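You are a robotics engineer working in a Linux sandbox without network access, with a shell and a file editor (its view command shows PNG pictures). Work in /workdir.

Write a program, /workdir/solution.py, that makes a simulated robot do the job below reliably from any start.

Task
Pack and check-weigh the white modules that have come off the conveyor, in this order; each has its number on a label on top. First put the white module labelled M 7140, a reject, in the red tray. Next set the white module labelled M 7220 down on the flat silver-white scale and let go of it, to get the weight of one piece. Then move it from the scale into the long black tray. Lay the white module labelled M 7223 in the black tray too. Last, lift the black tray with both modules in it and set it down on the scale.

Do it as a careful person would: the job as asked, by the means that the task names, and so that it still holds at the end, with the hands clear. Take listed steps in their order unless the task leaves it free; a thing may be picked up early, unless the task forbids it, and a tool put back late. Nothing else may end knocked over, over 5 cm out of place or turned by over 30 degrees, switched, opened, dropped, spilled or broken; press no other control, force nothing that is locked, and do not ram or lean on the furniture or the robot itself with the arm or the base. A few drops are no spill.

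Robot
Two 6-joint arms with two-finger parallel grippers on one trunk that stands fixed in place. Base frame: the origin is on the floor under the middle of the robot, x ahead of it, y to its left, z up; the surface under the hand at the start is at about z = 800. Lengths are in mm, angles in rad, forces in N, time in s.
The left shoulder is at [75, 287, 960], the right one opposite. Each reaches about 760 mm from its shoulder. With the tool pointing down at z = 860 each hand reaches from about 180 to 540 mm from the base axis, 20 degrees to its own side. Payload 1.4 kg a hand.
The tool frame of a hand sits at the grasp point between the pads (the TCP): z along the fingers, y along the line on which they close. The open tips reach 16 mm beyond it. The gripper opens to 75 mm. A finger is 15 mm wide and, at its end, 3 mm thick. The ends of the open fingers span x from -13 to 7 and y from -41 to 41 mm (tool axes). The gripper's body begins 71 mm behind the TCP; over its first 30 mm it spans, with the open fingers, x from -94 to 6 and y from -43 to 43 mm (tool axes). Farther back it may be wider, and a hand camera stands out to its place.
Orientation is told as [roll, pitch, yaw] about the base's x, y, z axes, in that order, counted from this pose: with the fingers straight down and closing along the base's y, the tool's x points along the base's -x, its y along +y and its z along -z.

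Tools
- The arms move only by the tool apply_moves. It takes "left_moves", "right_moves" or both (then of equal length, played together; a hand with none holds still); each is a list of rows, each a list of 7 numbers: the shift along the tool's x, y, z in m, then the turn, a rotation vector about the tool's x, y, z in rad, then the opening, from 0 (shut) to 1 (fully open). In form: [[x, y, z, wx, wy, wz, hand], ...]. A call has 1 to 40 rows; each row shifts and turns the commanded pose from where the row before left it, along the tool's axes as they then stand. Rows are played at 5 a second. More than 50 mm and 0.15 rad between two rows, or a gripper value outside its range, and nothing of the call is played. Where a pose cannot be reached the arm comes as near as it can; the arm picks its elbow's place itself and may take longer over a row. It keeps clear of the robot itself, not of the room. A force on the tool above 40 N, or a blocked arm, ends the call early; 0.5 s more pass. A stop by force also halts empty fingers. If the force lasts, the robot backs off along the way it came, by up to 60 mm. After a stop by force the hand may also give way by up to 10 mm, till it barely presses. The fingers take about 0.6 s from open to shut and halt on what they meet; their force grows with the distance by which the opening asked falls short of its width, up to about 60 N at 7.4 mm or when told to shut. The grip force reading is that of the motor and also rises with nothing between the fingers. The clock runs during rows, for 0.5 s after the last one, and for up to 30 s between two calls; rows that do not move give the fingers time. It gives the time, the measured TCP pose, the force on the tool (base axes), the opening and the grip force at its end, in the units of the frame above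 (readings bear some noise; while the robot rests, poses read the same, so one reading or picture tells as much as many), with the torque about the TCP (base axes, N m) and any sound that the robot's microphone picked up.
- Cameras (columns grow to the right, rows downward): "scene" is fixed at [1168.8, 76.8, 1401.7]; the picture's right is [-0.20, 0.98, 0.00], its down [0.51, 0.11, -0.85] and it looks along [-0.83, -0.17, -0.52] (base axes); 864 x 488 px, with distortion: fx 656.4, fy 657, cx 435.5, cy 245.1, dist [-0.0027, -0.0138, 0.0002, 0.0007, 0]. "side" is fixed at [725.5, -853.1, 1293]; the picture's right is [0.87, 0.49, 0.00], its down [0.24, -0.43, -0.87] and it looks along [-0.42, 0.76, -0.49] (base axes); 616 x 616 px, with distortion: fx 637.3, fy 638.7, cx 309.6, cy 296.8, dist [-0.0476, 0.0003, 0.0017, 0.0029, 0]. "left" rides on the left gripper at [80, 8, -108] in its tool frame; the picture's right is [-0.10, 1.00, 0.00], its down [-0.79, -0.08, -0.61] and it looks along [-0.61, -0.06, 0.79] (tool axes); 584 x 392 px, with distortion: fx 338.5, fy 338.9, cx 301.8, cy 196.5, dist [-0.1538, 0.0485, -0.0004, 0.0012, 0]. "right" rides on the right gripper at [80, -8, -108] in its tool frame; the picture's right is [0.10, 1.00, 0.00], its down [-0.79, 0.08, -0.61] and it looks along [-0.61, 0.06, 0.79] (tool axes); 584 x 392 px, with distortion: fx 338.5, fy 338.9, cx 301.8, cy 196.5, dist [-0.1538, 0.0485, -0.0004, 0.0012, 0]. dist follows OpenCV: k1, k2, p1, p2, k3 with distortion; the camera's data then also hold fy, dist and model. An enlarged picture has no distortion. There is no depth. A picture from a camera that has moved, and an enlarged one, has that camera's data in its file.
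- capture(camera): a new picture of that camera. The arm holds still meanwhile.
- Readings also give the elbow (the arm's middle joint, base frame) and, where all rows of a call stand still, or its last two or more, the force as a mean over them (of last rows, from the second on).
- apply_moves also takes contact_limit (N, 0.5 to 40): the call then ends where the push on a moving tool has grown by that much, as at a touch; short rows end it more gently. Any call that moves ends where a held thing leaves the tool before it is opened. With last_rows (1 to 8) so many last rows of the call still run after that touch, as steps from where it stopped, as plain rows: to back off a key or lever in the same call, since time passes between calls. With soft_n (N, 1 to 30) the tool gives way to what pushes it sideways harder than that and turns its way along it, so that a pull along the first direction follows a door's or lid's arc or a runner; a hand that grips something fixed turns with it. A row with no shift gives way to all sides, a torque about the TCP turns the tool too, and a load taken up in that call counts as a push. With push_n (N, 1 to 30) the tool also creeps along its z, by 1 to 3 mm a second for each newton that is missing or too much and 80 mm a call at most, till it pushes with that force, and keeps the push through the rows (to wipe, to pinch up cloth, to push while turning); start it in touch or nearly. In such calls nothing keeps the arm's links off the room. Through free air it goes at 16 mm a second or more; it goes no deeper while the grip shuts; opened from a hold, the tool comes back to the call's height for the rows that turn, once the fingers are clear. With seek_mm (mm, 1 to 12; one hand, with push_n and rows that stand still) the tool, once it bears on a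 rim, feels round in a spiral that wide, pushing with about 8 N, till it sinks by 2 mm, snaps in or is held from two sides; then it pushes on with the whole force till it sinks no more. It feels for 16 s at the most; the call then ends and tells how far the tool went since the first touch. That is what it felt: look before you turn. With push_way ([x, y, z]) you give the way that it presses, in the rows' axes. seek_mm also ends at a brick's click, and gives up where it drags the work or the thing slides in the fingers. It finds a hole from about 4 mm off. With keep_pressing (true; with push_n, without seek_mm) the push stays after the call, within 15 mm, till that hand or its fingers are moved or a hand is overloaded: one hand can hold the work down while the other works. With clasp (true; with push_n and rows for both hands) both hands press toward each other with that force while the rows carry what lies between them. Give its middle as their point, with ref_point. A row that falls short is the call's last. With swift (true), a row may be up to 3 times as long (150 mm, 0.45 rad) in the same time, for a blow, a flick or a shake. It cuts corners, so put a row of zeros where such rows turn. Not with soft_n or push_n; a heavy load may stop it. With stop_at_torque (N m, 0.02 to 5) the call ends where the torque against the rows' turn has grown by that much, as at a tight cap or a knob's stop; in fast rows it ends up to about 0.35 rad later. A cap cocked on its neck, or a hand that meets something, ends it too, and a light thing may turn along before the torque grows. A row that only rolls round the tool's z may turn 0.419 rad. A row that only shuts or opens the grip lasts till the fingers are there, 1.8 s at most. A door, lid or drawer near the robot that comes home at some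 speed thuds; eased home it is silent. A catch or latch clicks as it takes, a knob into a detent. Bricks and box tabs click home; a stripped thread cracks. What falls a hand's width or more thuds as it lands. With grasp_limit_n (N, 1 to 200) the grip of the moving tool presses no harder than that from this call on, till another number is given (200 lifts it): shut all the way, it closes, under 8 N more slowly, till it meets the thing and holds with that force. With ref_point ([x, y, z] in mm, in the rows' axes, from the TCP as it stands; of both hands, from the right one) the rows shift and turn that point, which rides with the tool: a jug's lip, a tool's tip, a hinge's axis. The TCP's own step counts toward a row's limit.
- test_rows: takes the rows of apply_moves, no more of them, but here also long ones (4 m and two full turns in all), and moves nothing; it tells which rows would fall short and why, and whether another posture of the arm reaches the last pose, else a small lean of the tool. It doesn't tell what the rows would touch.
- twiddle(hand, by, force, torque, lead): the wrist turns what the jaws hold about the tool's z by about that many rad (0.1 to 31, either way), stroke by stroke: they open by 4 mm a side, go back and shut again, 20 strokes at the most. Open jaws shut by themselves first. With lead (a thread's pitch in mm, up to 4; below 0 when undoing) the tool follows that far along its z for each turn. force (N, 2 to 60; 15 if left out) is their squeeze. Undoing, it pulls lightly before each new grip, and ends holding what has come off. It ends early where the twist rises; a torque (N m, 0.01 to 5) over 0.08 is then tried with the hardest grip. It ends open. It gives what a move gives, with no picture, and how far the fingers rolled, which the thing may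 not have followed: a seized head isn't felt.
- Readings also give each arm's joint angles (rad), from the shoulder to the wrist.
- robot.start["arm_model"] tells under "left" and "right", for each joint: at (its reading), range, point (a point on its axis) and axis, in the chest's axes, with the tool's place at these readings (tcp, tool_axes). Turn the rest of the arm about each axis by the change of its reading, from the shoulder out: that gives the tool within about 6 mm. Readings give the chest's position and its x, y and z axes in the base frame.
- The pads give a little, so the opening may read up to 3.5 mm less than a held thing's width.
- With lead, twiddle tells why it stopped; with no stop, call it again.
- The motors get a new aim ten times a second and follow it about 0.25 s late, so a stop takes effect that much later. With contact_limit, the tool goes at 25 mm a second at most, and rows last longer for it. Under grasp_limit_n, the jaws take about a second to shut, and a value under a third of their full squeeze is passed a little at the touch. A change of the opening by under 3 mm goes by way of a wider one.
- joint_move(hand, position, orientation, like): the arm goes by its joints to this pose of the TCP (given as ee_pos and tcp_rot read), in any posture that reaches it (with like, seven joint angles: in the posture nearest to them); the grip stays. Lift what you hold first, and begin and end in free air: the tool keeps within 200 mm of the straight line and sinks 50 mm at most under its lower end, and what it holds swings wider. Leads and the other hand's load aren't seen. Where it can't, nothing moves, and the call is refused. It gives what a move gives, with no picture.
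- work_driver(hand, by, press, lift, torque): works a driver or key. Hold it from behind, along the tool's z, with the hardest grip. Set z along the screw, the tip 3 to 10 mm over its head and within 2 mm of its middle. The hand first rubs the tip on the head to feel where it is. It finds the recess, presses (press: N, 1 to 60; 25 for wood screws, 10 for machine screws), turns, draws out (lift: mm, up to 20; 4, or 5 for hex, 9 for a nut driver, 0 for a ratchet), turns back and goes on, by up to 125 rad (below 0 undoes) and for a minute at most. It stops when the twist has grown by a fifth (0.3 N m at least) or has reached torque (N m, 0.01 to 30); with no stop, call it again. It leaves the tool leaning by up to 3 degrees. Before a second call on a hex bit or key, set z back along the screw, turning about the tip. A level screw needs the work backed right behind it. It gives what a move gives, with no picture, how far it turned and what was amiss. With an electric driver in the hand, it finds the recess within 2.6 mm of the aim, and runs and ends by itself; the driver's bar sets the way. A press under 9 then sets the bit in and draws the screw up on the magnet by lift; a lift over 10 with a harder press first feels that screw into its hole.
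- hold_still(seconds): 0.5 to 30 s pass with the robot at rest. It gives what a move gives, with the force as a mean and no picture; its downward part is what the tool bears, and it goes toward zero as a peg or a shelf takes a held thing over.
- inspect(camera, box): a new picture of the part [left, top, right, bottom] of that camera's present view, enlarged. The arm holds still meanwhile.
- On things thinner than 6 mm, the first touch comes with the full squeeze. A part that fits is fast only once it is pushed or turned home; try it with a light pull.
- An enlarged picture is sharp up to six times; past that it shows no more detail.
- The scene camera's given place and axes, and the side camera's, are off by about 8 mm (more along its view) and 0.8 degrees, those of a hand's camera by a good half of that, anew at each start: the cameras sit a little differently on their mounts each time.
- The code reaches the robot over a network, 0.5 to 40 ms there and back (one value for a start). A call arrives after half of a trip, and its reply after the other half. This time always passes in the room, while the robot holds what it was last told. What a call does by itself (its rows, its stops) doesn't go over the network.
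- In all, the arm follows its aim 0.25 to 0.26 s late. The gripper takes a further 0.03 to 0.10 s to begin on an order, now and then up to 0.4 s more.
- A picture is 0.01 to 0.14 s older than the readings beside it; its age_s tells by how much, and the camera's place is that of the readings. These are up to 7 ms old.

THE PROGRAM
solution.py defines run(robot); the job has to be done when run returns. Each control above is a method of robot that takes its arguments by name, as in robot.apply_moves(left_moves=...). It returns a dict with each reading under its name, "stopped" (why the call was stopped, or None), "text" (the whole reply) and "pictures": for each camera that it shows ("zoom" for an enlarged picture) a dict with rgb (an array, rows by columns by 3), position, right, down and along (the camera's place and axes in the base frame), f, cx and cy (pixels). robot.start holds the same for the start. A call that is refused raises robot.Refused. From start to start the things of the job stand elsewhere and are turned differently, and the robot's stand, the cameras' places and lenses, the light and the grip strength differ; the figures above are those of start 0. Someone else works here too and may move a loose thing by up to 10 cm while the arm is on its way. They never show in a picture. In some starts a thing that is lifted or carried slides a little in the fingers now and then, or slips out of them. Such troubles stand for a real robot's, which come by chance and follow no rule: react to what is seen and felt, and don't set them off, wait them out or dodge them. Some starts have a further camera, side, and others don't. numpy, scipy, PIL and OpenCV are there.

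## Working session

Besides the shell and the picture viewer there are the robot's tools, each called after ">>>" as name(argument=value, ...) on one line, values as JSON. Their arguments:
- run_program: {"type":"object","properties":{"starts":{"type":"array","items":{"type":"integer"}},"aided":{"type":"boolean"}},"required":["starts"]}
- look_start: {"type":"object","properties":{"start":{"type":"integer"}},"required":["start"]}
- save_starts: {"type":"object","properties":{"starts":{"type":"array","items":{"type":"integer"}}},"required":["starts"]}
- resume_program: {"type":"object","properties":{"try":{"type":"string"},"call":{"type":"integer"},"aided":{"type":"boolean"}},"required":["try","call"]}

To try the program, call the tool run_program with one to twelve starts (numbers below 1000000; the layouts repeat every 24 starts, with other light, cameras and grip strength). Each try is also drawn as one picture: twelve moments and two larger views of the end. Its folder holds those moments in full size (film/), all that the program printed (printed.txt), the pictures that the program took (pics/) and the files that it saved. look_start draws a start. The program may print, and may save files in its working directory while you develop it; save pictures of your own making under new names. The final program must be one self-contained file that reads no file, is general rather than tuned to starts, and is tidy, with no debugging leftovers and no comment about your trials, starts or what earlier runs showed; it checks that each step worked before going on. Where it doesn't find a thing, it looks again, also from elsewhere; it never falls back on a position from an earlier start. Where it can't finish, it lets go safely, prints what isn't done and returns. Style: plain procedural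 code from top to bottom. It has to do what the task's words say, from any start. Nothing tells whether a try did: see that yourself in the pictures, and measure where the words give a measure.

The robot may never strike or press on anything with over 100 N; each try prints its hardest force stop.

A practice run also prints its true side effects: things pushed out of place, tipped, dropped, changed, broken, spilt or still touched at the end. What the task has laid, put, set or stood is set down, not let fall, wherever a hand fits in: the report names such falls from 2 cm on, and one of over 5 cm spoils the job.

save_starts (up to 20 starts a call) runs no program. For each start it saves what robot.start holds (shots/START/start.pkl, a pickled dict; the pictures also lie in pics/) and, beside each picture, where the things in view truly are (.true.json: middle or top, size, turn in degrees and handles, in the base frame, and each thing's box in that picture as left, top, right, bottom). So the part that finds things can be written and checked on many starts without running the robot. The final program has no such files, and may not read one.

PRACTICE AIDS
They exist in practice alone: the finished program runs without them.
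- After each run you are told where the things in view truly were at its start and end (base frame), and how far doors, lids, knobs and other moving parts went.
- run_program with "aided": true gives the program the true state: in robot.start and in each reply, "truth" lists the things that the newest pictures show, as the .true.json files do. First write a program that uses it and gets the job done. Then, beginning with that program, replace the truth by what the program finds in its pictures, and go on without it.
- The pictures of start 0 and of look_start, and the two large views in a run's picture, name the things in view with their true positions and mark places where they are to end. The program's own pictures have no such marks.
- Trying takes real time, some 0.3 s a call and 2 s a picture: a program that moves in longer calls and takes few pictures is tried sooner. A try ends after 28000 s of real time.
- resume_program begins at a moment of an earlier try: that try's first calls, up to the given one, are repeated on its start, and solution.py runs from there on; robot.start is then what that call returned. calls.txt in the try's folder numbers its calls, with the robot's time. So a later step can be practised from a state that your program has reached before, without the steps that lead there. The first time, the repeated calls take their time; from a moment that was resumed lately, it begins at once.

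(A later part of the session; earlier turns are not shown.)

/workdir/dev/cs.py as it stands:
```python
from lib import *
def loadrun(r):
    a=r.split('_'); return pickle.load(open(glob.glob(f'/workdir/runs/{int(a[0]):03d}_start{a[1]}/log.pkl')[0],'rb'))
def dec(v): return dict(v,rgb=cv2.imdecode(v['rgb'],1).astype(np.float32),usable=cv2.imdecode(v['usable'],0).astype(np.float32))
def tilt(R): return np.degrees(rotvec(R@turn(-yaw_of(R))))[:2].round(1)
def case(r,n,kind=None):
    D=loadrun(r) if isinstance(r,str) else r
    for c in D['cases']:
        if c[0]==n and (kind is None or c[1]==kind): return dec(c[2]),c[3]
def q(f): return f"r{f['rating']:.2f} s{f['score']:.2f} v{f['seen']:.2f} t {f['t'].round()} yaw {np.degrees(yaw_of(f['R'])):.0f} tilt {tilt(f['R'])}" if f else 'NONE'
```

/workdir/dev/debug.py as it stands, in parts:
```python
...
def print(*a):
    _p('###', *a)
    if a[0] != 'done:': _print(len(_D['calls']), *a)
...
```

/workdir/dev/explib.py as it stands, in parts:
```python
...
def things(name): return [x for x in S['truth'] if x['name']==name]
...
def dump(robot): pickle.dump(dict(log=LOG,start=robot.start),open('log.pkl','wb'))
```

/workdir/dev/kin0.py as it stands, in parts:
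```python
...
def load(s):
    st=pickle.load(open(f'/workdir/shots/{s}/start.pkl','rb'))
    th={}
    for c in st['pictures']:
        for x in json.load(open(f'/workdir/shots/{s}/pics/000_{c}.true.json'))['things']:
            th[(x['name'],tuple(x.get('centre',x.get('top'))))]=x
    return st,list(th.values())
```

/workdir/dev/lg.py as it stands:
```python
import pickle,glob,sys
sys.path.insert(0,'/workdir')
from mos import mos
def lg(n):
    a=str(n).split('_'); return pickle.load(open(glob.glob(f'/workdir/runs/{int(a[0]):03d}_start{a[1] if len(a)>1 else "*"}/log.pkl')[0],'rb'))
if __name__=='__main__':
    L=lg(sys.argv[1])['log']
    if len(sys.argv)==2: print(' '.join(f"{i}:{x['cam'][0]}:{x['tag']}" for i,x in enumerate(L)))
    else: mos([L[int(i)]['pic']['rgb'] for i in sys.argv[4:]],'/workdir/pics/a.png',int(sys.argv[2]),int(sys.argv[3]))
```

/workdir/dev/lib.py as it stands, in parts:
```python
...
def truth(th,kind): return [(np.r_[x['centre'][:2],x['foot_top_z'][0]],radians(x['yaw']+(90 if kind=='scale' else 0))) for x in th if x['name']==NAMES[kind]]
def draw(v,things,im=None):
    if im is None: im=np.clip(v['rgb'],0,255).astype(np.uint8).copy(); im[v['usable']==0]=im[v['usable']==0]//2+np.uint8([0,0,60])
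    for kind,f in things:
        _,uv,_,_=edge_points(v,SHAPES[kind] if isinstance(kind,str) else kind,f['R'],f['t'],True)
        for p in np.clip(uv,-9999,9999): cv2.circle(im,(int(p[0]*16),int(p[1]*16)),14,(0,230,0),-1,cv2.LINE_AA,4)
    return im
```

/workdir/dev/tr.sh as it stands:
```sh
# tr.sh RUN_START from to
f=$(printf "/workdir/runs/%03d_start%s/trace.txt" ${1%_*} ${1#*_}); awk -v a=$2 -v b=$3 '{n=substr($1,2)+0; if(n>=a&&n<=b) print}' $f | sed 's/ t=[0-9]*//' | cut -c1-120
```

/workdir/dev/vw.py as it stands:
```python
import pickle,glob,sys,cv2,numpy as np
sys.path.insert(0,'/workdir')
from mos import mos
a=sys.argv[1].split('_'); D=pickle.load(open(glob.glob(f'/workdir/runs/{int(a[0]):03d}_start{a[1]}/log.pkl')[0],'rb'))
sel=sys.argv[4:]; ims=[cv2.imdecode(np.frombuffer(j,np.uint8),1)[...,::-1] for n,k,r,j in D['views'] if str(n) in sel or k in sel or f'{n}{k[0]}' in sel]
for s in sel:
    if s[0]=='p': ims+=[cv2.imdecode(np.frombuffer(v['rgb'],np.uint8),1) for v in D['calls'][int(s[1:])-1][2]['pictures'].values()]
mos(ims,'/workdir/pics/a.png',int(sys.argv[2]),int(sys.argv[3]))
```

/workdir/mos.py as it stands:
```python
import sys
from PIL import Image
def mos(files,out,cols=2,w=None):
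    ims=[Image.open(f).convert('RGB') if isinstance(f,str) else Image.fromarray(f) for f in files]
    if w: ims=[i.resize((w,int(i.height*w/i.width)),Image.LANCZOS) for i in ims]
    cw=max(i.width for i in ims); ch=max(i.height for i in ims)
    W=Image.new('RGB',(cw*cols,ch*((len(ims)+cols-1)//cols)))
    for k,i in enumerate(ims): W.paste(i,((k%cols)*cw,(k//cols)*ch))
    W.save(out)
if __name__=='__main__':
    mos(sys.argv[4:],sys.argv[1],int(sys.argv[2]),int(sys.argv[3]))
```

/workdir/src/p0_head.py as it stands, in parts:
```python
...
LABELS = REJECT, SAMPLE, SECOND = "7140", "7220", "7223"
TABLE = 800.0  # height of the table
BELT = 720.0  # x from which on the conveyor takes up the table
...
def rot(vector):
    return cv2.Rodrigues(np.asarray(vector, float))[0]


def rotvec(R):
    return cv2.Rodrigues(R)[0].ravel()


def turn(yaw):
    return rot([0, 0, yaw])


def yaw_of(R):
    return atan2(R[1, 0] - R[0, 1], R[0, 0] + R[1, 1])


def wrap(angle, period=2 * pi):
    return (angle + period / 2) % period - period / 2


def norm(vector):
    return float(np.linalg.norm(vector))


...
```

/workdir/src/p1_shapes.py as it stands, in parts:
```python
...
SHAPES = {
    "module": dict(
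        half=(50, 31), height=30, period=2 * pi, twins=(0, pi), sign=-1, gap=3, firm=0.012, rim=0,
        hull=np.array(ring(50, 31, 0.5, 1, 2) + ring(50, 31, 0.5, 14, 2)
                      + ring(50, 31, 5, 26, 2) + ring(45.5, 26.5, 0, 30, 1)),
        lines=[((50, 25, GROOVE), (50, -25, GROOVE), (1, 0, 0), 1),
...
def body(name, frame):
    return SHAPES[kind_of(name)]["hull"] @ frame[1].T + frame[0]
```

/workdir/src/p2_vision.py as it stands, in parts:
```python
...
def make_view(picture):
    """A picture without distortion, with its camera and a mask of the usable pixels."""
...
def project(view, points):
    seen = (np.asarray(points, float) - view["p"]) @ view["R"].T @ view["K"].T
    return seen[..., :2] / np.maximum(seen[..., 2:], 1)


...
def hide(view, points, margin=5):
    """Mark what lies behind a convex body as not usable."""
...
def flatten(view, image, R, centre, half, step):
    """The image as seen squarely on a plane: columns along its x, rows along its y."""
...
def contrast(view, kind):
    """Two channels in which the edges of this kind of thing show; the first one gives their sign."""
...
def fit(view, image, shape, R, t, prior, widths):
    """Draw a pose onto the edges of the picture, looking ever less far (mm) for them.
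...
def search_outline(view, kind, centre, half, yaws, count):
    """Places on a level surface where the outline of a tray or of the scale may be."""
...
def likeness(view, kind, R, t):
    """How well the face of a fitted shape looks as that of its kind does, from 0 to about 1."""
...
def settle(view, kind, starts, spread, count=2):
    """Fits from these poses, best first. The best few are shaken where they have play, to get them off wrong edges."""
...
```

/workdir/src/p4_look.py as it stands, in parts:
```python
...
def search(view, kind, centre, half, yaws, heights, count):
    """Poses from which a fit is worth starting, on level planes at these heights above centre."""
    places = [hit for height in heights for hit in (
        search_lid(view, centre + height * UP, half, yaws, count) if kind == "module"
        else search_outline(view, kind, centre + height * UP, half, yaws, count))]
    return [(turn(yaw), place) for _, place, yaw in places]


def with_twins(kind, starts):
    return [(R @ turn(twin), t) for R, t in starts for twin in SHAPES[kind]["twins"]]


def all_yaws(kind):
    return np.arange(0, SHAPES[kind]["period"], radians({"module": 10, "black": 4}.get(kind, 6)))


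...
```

View /workdir/pics/a.png

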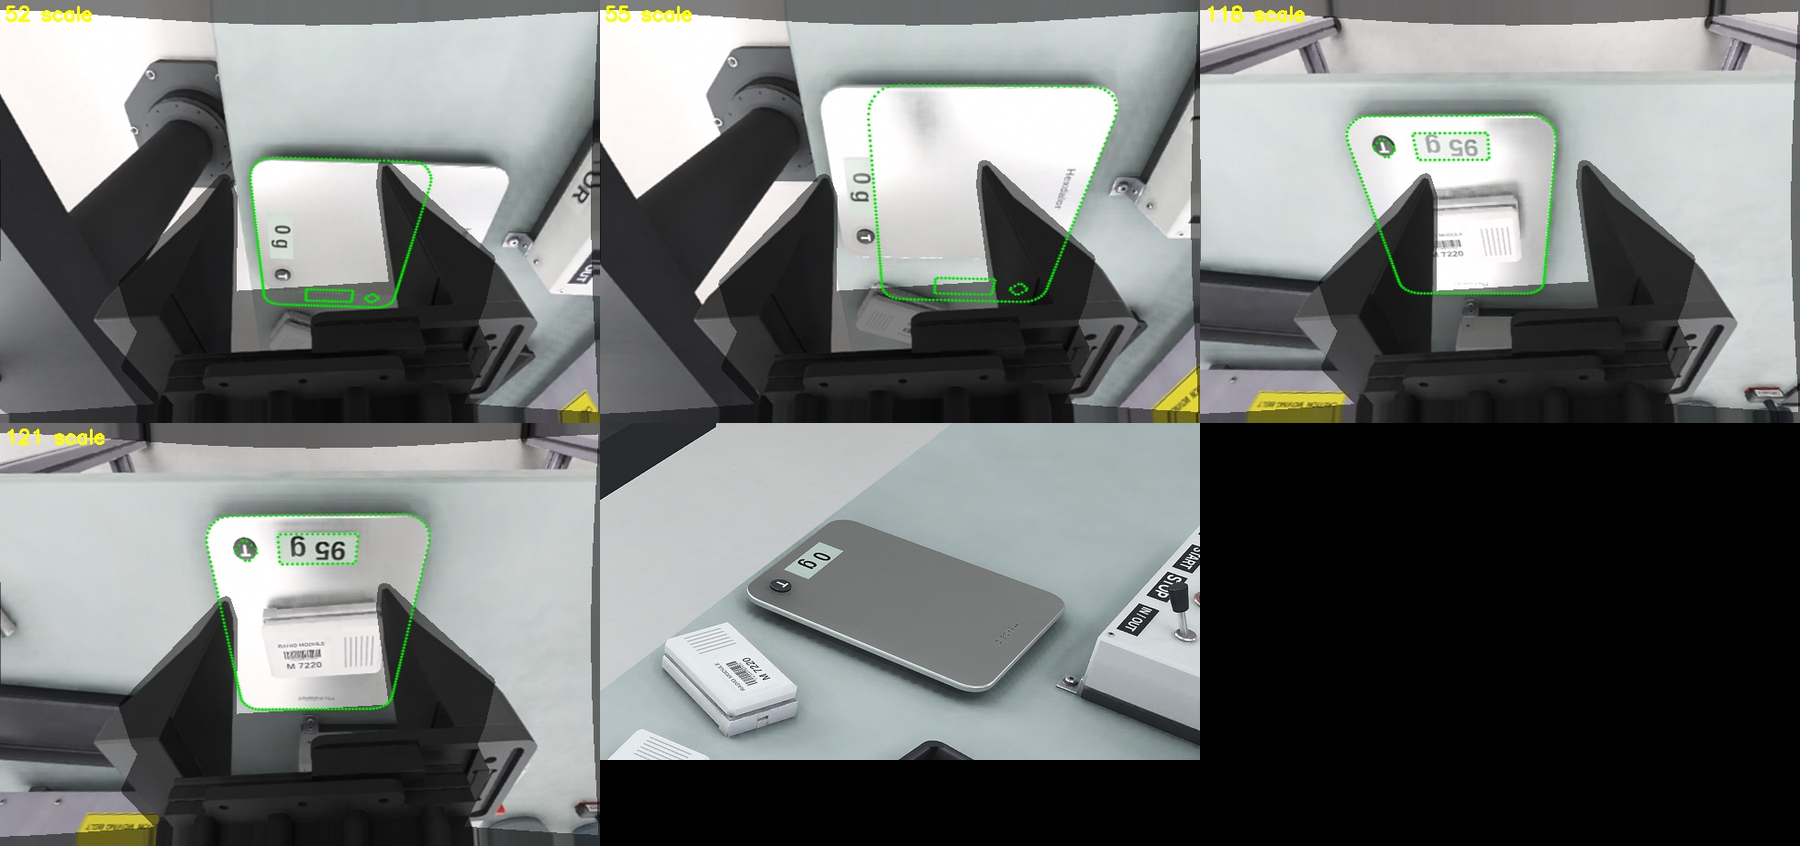

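```bash
cd /workdir/dev; cat lib.py; cat t6.py; cat > d1.py <<'E'
from cs import *
D=loadrun('12_13')
def pic(n):
    p=list(D['calls'][n-1][2]['pictures'].values())[0]
    return make_view(dict(p,rgb=cv2.imdecode(np.frombuffer(p['rgb'],np.uint8),1)))
view=pic(3); close=pic(9)
kind='scale'
centre, half = np.array([490, 0, TABLE]), (BELT - 490, 620)
spread=[20, 20, 8, 0.015, 0.015, 0.3]
hits = search_outline(view, kind, centre, half, all_yaws(kind), 6)
for h in hits: print(round(h[0],2),h[1].round(),round(np.degrees(h[2])))
starts = with_twins(kind, [(turn(yaw), place) for _, place, yaw in hits])
R=settle(view, kind, starts, spread, 0)
for f in R: print(q(f))
rough=R[0]
hits=search_outline(close, kind, rough['t'], (24,24), all_yaws(kind), 2)
for h in hits: print(round(h[0],2),h[1].round(),round(np.degrees(h[2])))
starts = [(rough["R"], rough["t"])] + search(close, kind, rough["t"], (24, 24), all_yaws(kind), [0], 2)
F=settle(close, kind, with_twins(kind, starts), spread)
for f in F: print(q(f))
hits=search_outline(close, kind, rough['t'], (50,50), all_yaws(kind), 3)
for h in hits: print(round(h[0],2),h[1].round(),round(np.degrees(h[2])))
G=settle(close, kind, with_twins(kind, [(turn(yaw), place) for _, place, yaw in hits]), spread)
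for f in G: print(q(f))
mos([draw(view,[(kind,R[0])]),draw(close,[(kind,F[0])]),draw(close,[(kind,G[0])])],'../pics/a.png',3,600)
E
python3 d1.py
```

```text
import glob,pickle,json,sys,time
sys.path.insert(0,'/workdir')
for _f in sorted(glob.glob('/workdir/src/p*.py')): exec(compile(open(_f).read(),_f,'exec'))
from lg import lg
from mos import mos
from kin0 import load
NAMES={'red':'reject tray','black':'parts tray','scale':'kitchen scale','module':'radio module'}
def truth(th,kind): return [(np.r_[x['centre'][:2],x['foot_top_z'][0]],radians(x['yaw']+(90 if kind=='scale' else 0))) for x in th if x['name']==NAMES[kind]]
def draw(v,things,im=None):
    if im is None: im=np.clip(v['rgb'],0,255).astype(np.uint8).copy(); im[v['usable']==0]=im[v['usable']==0]//2+np.uint8([0,0,60])
    for kind,f in things:
        _,uv,_,_=edge_points(v,SHAPES[kind] if isinstance(kind,str) else kind,f['R'],f['t'],True)
        for p in np.clip(uv,-9999,9999): cv2.circle(im,(int(p[0]*16),int(p[1]*16)),14,(0,230,0),-1,cv2.LINE_AA,4)
    return im
from lib import *
from multiprocessing import Pool
cv2.setNumThreads(1)
class Rob:
    def __init__(s,st): s.start=st
    def capture(s,camera): return dict(pictures={camera:s.start['pictures'][camera]})
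    def inspect(s,camera,box):
        p=s.start['pictures'][camera]; v=make_view(p); pad=(v['rgb'].shape[1]-p['rgb'].shape[1])//2
        l,t,r,b=box; k=3
        im=cv2.resize(v['rgb'][t+pad:b+pad,l+pad:r+pad],None,fx=k,fy=k,interpolation=cv2.INTER_CUBIC).clip(0,255)
        z={a:p[a] for a in('position','right','down','along')}
        return dict(pictures=dict(zoom=dict(z,rgb=im,f=p['f']*k,cx=(p['cx']-l+.5)*k-.5,cy=(p['cy']-t+.5)*k-.5)))
def work(a):
    s,cam=a; st,th=load(s); o=[]
    if cam not in st['pictures']: return o
    job=SimpleNamespace(robot=Rob(st),things={},packed={})
    spot(job,cam,kinds)
    for k in kinds:
        T=truth(th,k)
        if not T: continue
        if k not in job.things: o.append(f'{s} {cam} {k} missing'); continue
        t,R=job.things[k]; dy=np.degrees(wrap(yaw_of(R)-T[0][1],pi/2 if k=='red' else SHAPES[k]['period']))
        if norm(t-T[0][0])>45 or abs(dy)>8: o.append(f'{s} {cam} {k} err {(t-T[0][0]).round()} {dy:.0f}')
    return o
kinds=sys.argv[1:]
if __name__=='__main__':
    for o in Pool(2).map(work,[(s,c) for c in('scene','side') for s in range(40)],1):
        for l in o: print(l)
0.6 [457. 285. 800.] 0
0.54 [ 619. -114.  800.] 84
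0.54 [637.  -6. 800.] 264
0.51 [ 424. -366.  800.] 114
0.5 [ 454. -417.  800.] 294
0.49 [670. 213. 800.] 90
r0.45 s0.78 v1.00 t [458. 281. 801.] yaw 1 tilt [-0.4  0.2]
r0.34 s0.68 v1.00 t [458. 280. 802.] yaw -179 tilt [-0.4  0.2]
r0.26 s0.45 v1.00 t [ 456. -420.  798.] yaw -66 tilt [ 0.1 -0.1]
r0.24 s0.51 v1.00 t [666. 209. 802.] yaw -90 tilt [0.2 0. ]
r0.21 s0.48 v1.00 t [666. 209. 802.] yaw 90 tilt [0.1 0. ]
r0.16 s0.48 v1.00 t [ 416. -365.  800.] yaw 114 tilt [-0.  0.]
r0.15 s0.44 v1.00 t [ 416. -365.  800.] yaw -66 tilt [-0.  0.]
r0.12 s0.39 v1.00 t [ 456. -420.  799.] yaw 114 tilt [ 0. -0.]
r0.01 s0.48 v1.00 t [ 625. -109.  801.] yaw 82 tilt [0.  0.1]
r0.01 s0.46 v1.00 t [ 625. -109.  800.] yaw -98 tilt [0.1 0. ]
r0.01 s0.48 v1.00 t [639. -12. 800.] yaw 82 tilt [0.1 0.1]
r0.00 s0.57 v1.00 t [639. -11. 800.] yaw -98 tilt [-0.   0.1]
0.66 [461. 281. 801.] 0
0.45 [434. 257. 801.] 90
r0.51 s0.51 v1.00 t [433. 261. 798.] yaw 91 tilt [-0.4  0.1]
r0.49 s0.79 v1.00 t [463. 274. 805.] yaw 1 tilt [-0.2  0.3]
r0.49 s0.79 v1.00 t [463. 274. 805.] yaw 1 tilt [-0.2  0.2]
r0.35 s0.70 v1.00 t [463. 274. 805.] yaw -179 tilt [-0.2  0.3]
r0.35 s0.70 v1.00 t [463. 274. 805.] yaw -179 tilt [-0.2  0.3]
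r0.15 s0.39 v1.00 t [434. 257. 800.] yaw -89 tilt [0.  0.1]
0.66 [461. 281. 801.] 0
0.47 [461. 248. 801.] 0
0.46 [431. 257. 801.] 90
r0.51 s0.51 v1.00 t [428. 259. 799.] yaw 91 tilt [-0.4  0.1]
r0.49 s0.79 v1.00 t [463. 274. 805.] yaw 1 tilt [-0.2  0.2]
r0.35 s0.70 v1.00 t [463. 274. 805.] yaw -179 tilt [-0.2  0.3]
r0.32 s0.56 v1.00 t [466. 243. 809.] yaw 1 tilt [0.1 0.2]
r0.22 s0.48 v1.00 t [466. 243. 809.] yaw -179 tilt [-0.   0.2]
r0.15 s0.41 v1.00 t [431. 253. 802.] yaw -89 tilt [-0.   0.1]
```

```bash
cd /workdir/dev; sh tr.sh 12_16 58 97; python3 vw.py 12_16 3 600 72 76 90 97 100; cp ../pics/a.png ../pics/b.png; sh tr.sh 12_19 180 245;  python3 vw.py 12_19 3 600 197 207 216 223 235 238
```

```text
[59] module 7220 r0.86 s0.86 v1.00 tilt [0.1, -0.0]
[59]    -> 7220 [432, 42, 800] -77 err [7, 13, 0]
[62] module 7220 r0.87 s0.87 v1.00 tilt [0.0, -0.0]
[62]    -> 7220 [433, 41, 801] -77 err [8, 12, 1]
[64] hold 7220 61.5 tool in thing [2.0, 2.3, 25.1]
[68] seat [3.5, 1.5, 26.7] lean 5.2 w 61.5 z 877.5
[72] seat [4.8, 1.0, 20.9] lean 5.6 w 61.5 z 867.9
[72] place scale r0.27 s0.46 v0.33 tilt [0.0, -0.0] shift [0, 3, 0]
[72]    -> scale [474, 270, 792] 5 err [-6, 5, -8]
[76] seat [3.2, 0.2, 25.8] lean 5.3 w 61.5 z 861.1
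[76] place scale r0.29 s0.56 v0.25 tilt [-0.1, -0.0] shift [0, -5, 2]
[76]    -> scale [474, 265, 794] 5 err [-6, 0, -6]
[82] touch 8.8 xy [-1, -1] F [4.2, 0.0, 2.3]
[82]    -> 7220 [491, 266, 818] 5 err [1, 1, 0]
[86] module 7220 r0.64 s0.65 v0.95 tilt [-0.4, 2.4]
[86]    -> 7220 [488, 267, 809] 4 err [-1, 2, -9]
[86] place scale r0.41 s0.70 v0.37 tilt [1.0, 0.7] shift [-4, 0, 1]
[86]    -> scale [470, 265, 795] 2 err [-10, 0, -5]
[87] ### done: weigh M 7220
[90] place black NONE shift None
[93]    -> black [600, -54, 800] 76 err [4, 19, 0]
[93] spot scene ['black']
[93] ### setback: the black tray was not where it had been
[97] place black r0.50 s0.59 v0.84 tilt [4.7, 10.4] shift [-55, 6, 1]
[97]    -> black [566, -58, 829] 78 err [-30, 15, 29]
[185] touch 5.1 xy [4, 1] F [0.0, -0.3, 2.5]
[186] hold black 3.9 tool in thing [-8.8, 64.7, 26.5]
[190] seat [-8.8, 64.7, 26.5] lean 25.7 w 3.8 z 872.7
[197] seat [-8.8, 64.7, 26.5] lean 25.7 w 3.8 z 866.6
[197] place scale NONE shift None
[201] touch 10.5 xy [1, 3] F [4.5, 3.7, -2.3]
[201]    -> black [501, 159, 818] 90 err [-11, 10, 0]
[207] place black NONE shift None
[210]    -> black [519, 131, 800] 96 err [2, -19, -18]
[211] spot scene ['black']
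[211] ### setback: the black tray was not where it had been
[216] place black NONE shift None
[219]    -> black [496, 112, 800] 96 err [-21, -38, -18]
[219] spot side ['black']
[219] ### setback: the black tray was not where it had been
[223] place black NONE shift None
[232]    -> black [532, 133, 800] 96 err [15, -17, -18]
[232] spot left ['black']
[232] ### setback: the black tray was not where it had been
[236] place black r0.71 s0.72 v0.83 tilt [-2.3, -0.5] shift [-18, 15, 20]
[236]    -> black [513, 153, 820] 95 err [-4, 3, 2]
[239] module 7220 r0.84 s0.86 v0.90 tilt [-0.6, 0.4]
[239]    -> 7220 [498, 221, 820] -175 err [0, 2, -2]
[239] place black r0.74 s0.76 v0.63 tilt [0.1, -0.2] shift [1, 0, 1]
[239]    -> black [514, 153, 821] 96 err [-3, 3, 3]
[243] module 7223 r0.82 s0.92 v0.68 tilt [1.1, 0.3]
[243]    -> 7223 [516, 63, 817] 5 err [-1, 6, -5]
[243] place black r0.60 s0.73 v0.45 tilt [0.3, -0.1] shift [-2, 2, -1]
[243]    -> black [512, 154, 820] 95 err [-5, 4, 2]
```

View /workdir/pics/b.png

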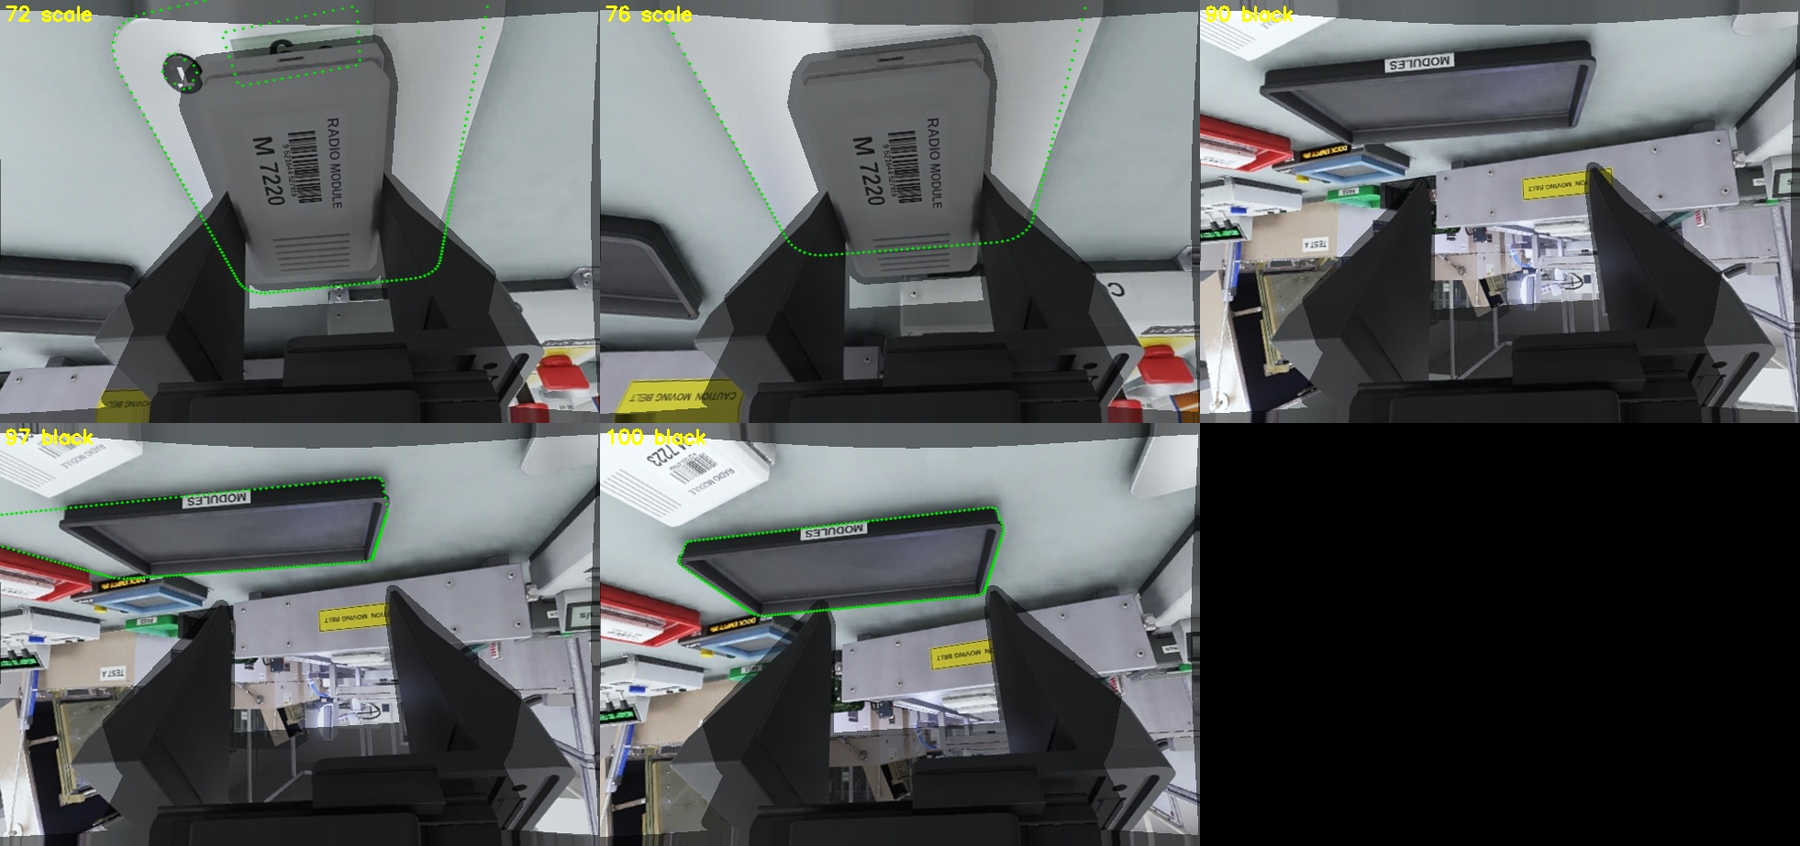

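View /workdir/pics/a.png

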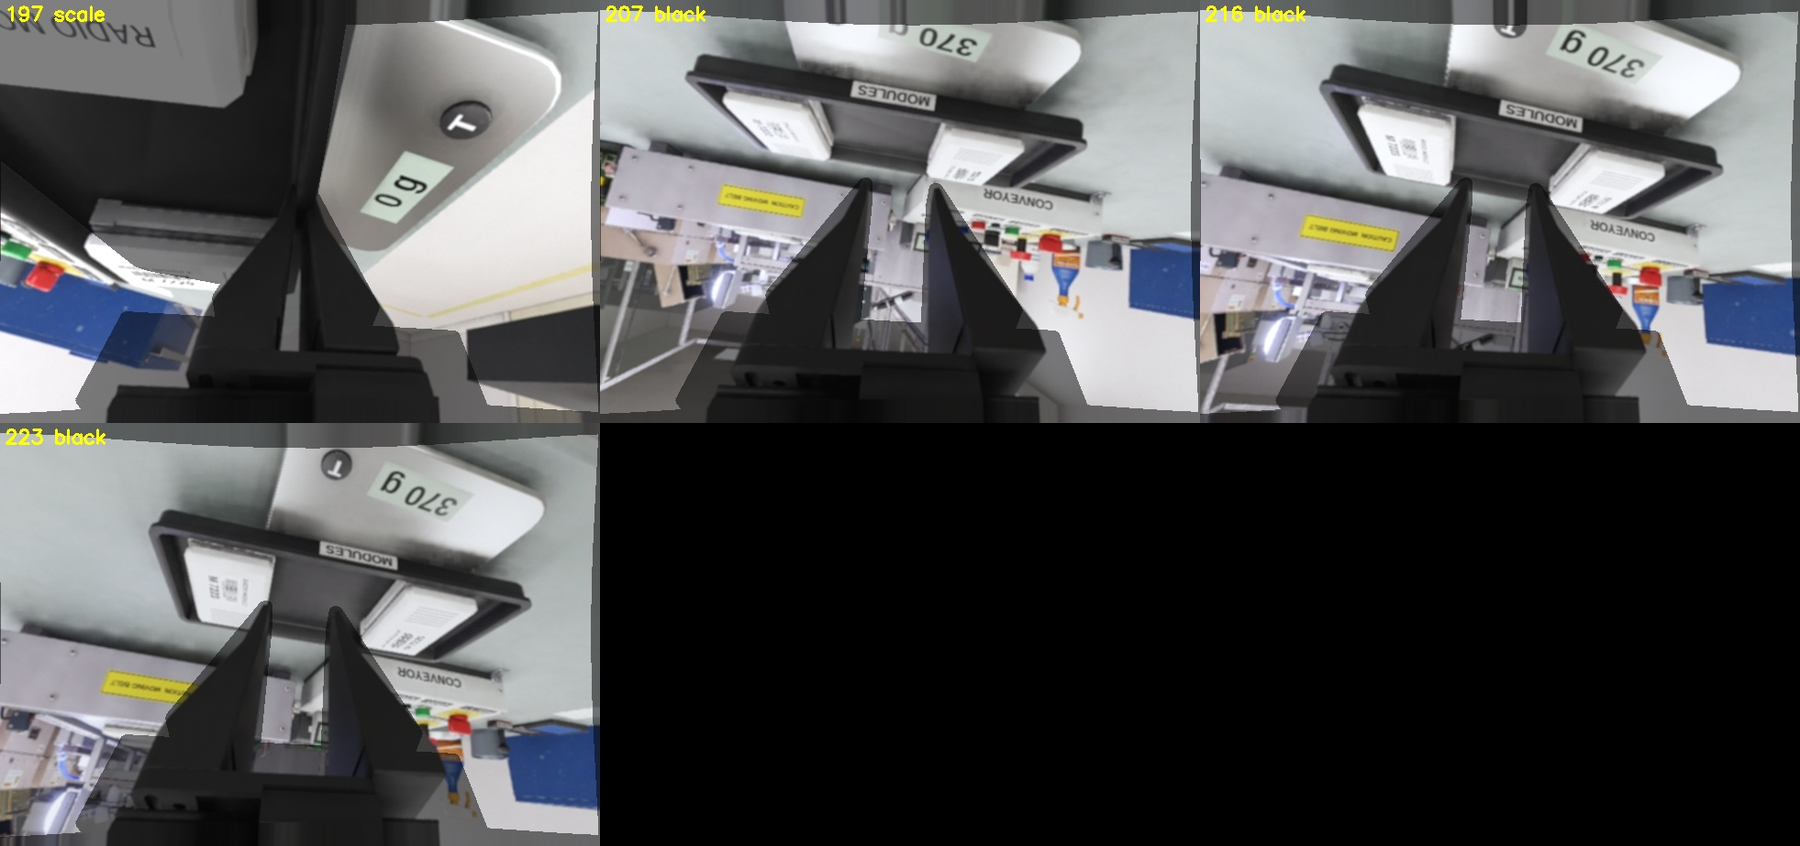

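```bash
cd /workdir/dev; cat > d2.py <<'E'
from cs import *
ims=[]
for s in sys.argv[1:]:
    r,n=s.split(':'); D=loadrun(r); n=int(n)
    v,a=case(D,n,'place'); kind,job,args=a[:3]
    t,R=job.things[kind]; spread=args[0]
    print(s,kind,'prior',t.round(),round(np.degrees(yaw_of(R))),'cam',v['p'].round(),'along',v['R'][2].round(2),args)
    for label in LABELS:
        if not job.load or job.load.name not in (label, "black"): hide(v, body(label, job.things[label]))
    # brute force: turn the camera about itself
    starts=[]
    for pitch in np.radians(np.arange(-12,13,4)):
      for side in np.radians([-8,-4,0,4,8]):
        for roll in np.radians([-5,0,5]):
          S=rot(v['R'].T@[pitch,side,roll]); starts.append((S@R,v['p']+S@(t-v['p'])))
    F=settle(v,kind,starts,[25,25,15,.08,.08,.2],3)
    for f in F[:2]: print('  brute',q(f))
    ims.append(draw(v,[(kind,F[0])]))
    yaws = yaw_of(R) + np.radians(np.arange(-32, 33, 4))
    t=np.r_[t[:2],np.clip(t[2],TABLE,TABLE+20)]
    starts=[(R,t)]+search(v, kind, t, (130,130), yaws, (-24, -12, 0, 12, 24), 5)
    F=settle(v,kind,starts,spread)
    for f in F[:3]: print('  usual',q(f))
mos(ims,'../pics/a.png',3,600)
E
python3 d2.py 12_16:90 12_16:97 12_19:197 12_19:207 12_19:216 12_19:223; sh tr.sh 12_16 97 104
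```

```text
12_16:90 black prior [600. -54. 800.] 76 cam [335.  99. 965.] along [ 0.93 -0.3  -0.21] ([25, 25, 15, 0.08, 0.08, 0.2], 130, True)
  brute r0.63 s0.68 v0.89 t [593. -48. 771.] yaw 76 tilt [2.6 3.8]
  brute r0.63 s0.68 v0.89 t [593. -48. 772.] yaw 76 tilt [2.7 3.7]
  usual r0.62 s0.68 v0.89 t [593. -48. 771.] yaw 76 tilt [2.5 3.7]
  usual r0.62 s0.68 v0.89 t [593. -48. 771.] yaw 76 tilt [2.5 3.7]
  usual r0.62 s0.68 v0.89 t [593. -48. 771.] yaw 76 tilt [2.5 3.7]
12_16:97 black prior [600. -54. 800.] 76 cam [332. 104. 961.] along [ 0.93 -0.3  -0.23] ([25, 25, 15, 0.08, 0.08, 0.2], 130, True)
  brute r0.63 s0.68 v0.88 t [592. -49. 771.] yaw 76 tilt [2.7 3.8]
  brute r0.62 s0.68 v0.88 t [592. -49. 771.] yaw 76 tilt [2.7 3.8]
  usual r0.62 s0.68 v0.88 t [593. -49. 771.] yaw 76 tilt [2.6 3.8]
  usual r0.62 s0.68 v0.88 t [593. -49. 771.] yaw 76 tilt [2.6 3.8]
  usual r0.62 s0.68 v0.88 t [593. -49. 771.] yaw 76 tilt [2.6 3.8]
12_19:197 scale prior [481. 157. 798.] 0 cam [430.  29. 926.] along [-0.    0.88 -0.47] ([15, 15, 8, 0.04, 0.04, 0.1], 120)
  brute r0.33 s0.73 v0.45 t [467. 158. 807.] yaw -7 tilt [1.9 3.6]
  brute r0.28 s0.60 v0.45 t [466. 161. 803.] yaw -6 tilt [2.1 6. ]
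  usual r0.31 s0.70 v0.45 t [470. 155. 814.] yaw -6 tilt [0.4 0.9]
  usual r0.29 s0.56 v0.38 t [473. 129. 826.] yaw -6 tilt [0.3 0.3]
  usual r0.28 s0.66 v0.45 t [472. 156. 818.] yaw -5 tilt [-0.5 -0.4]
12_19:207 black prior [501. 159. 818.] 90 cam [237. 155. 957.] along [ 0.98  0.06 -0.21] ([25, 25, 15, 0.08, 0.08, 0.2], 130, True)
  brute r0.28 s0.50 v0.72 t [505. 148. 816.] yaw 90 tilt [4.6 2.5]
  brute r0.28 s0.48 v0.74 t [501. 152. 819.] yaw 90 tilt [4.6 3. ]
  usual r0.27 s0.47 v0.73 t [504. 152. 817.] yaw 88 tilt [3.2 2.6]
  usual r0.27 s0.47 v0.73 t [504. 153. 817.] yaw 88 tilt [3.1 2.6]
  usual r0.26 s0.44 v0.73 t [504. 151. 817.] yaw 89 tilt [3.6 2.3]
12_19:216 black prior [519. 131. 800.] 96 cam [266. 102. 973.] along [ 0.92  0.15 -0.35] ([25, 25, 15, 0.08, 0.08, 0.2], 130, True)
  brute r0.31 s0.49 v0.77 t [507. 148. 822.] yaw 90 tilt [4.2 2.6]
  brute r0.31 s0.49 v0.77 t [507. 148. 822.] yaw 90 tilt [4.2 2.6]
  usual r0.30 s0.47 v0.77 t [506. 151. 822.] yaw 89 tilt [2.9 2.9]
  usual r0.29 s0.46 v0.77 t [506. 151. 823.] yaw 88 tilt [2.5 3. ]
  usual r0.24 s0.34 v0.69 t [501. 159. 822.] yaw 81 tilt [ 0.3 -0. ]
12_19:223 black prior [496. 112. 800.] 96 cam [278.  83. 995.] along [ 0.87  0.15 -0.47] ([25, 25, 15, 0.08, 0.08, 0.2], 130, True)
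  brute r0.27 s0.47 v0.57 t [515. 148. 820.] yaw 92 tilt [ 5.7 -0. ]
  brute r0.27 s0.47 v0.58 t [515. 148. 820.] yaw 92 tilt [ 5.6 -0.1]
  usual r0.30 s0.50 v0.60 t [513. 156. 820.] yaw 88 tilt [1.2 2. ]
  usual r0.30 s0.50 v0.60 t [513. 156. 820.] yaw 88 tilt [1.2 2. ]
  usual r0.28 s0.47 v0.60 t [518. 164. 816.] yaw 87 tilt [0.4 1.1]
[97] place black r0.50 s0.59 v0.84 tilt [4.7, 10.4] shift [-55, 6, 1]
[97]    -> black [566, -58, 829] 78 err [-30, 15, 29]
[100] place black r0.68 s0.68 v0.94 tilt [-1.9, -6.6] shift [50, -1, -17]
[100]    -> black [601, -55, 791] 76 err [5, 18, -9]
[103] place black r0.67 s0.69 v0.95 tilt [-0.0, -0.1] shift [1, 1, -2]
[103]    -> black [602, -54, 788] 76 err [6, 19, -12]
[103] PICK 7220 left lean 40 [-30, 0, 22]
```

View /workdir/pics/a.png

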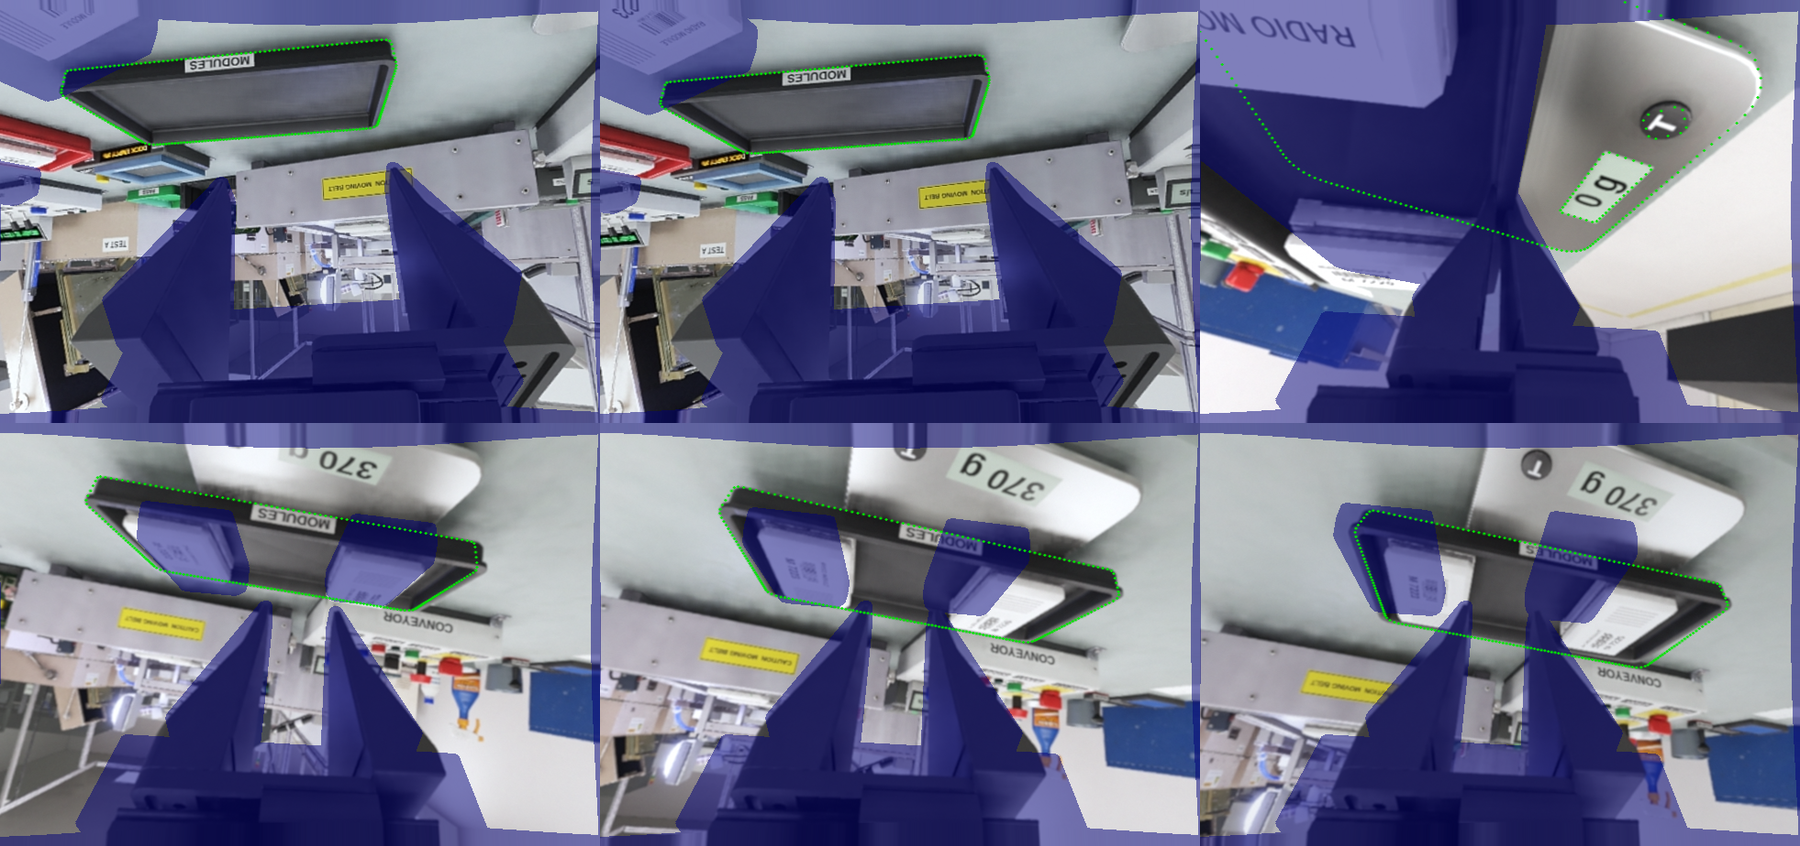

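```bash
cd /workdir/dev; cat > d3.py <<'E'
# dataset of scale candidates: (view, [(fit, right?)])
from cs import *
from multiprocessing import Pool
cv2.setNumThreads(1)
def pic(c):
    p=list(c[2]['pictures'].values())[0]
    return make_view(dict(p,rgb=cv2.imdecode(np.frombuffer(p['rgb'],np.uint8),1)))
def enc(v): return dict(v, rgb=cv2.imencode('.png', v['rgb'].clip(0,255).astype(np.uint8))[1], usable=cv2.imencode('.png', v['usable'].astype(np.uint8))[1])
def cands(v,t,spread,heights):
    im=contrast(v,'scale'); F=[]
    for R,p in with_twins('scale',search(v,'scale',t,(130,130),all_yaws('scale'),heights,5)):
        f=fit(v,im,SHAPES['scale'],R,p,(R,p,spread),(16,9,5,2.5))
        if all(norm(f['t']-g['t'])>4 or norm(rotvec(f['R'].T@g['R']))>.03 for g in F): F.append(f)
    return F
def work(r):
    D=loadrun(r); out=[]
    T=truth(D['start']['truth'],'scale')[0]
    for i,c in enumerate(D['calls']):
        if c[0] in('inspect','capture') and c[1]['camera'] in('scene','side'):
            v=pic(c); u=project(v,T[0]); h,w=v['usable'].shape
            if .25*w<u[0]<.75*w and .25*h<u[1]<.75*h and c[0]=='inspect' or c[0]=='capture' and i<12:
                out.append((r,i+1,c[1]['camera']+c[0][0],enc(v),T,cands(v,T[0],[20,20,8,.015,.015,.3],[0])))
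    for n,k,v,a in D['cases']:
        if k!='place' or a[0]!='scale' or isinstance(a[1],tuple): continue
        v=dec(v); job,args=a[1:3]
        for label in LABELS:
            if not job.load or job.load.name not in (label, "black"): hide(v, body(label, job.things[label]))
        out.append((r,n,'hand'+('A' if len(args)>2 else job.load.name[0] if job.load else 'L'),enc(v),T,cands(v,T[0],[25,25,15,.08,.08,.2],[-20,0,20])))
    return out
if __name__=='__main__':
    runs=[f"{int(d.split('/')[-2][:3])}_{d.split('/')[-2].split('start')[1]}" for d in sorted(glob.glob('/workdir/runs/*/log.pkl')) if int(d.split('/')[-2][:3]) in (8,9,12)]
    O=[o for out in Pool(2).map(work,runs,1) for o in out]
    pickle.dump(O,open('scalecand.pkl','wb')); print(len(O))
E
time python3 d3.py
cat > d4.py <<'E'
from cs import *
O=pickle.load(open('scalecand.pkl','rb')); ims=[]
def right(f,T): return norm((f['t']-T[0])[:2])<40 and abs(wrap(yaw_of(f['R'])-T[1]))<.2
for r,n,tag,v,T,F in O:
    if tag not in('scenei','sidei','handA','handb'): continue
    G=[f for f in F if right(f,T)]
    if not G: print(r,n,tag,'none'); continue
    f=max(G,key=lambda f:f['score']); v=dec(v)
    face=flatten(v,v['rgb']*(.5+.5*v['usable'][...,None]),f['R'],f['t']+18*f['R'][:,2],(125,100),1.3).clip(0,255).astype(np.uint8)
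    cv2.putText(face,f'{r} {n} {likeness(v,"scale",f["R"],f["t"]):.2f}',(3,12),0,.45,(255,0,0),1); ims.append(face)
print(len(ims)); mos(ims[::2][:50],'../pics/a.png',10,190)
E
python3 d4.py
```

```text
171
8_1 188 scenei none
8_1 191 scenei none
8_3 240 scenei none
8_4 368 scenei none
12_19 219 sidei none
88
real	1m42.530s
user	3m16.831s
sys	0m0.842s
```

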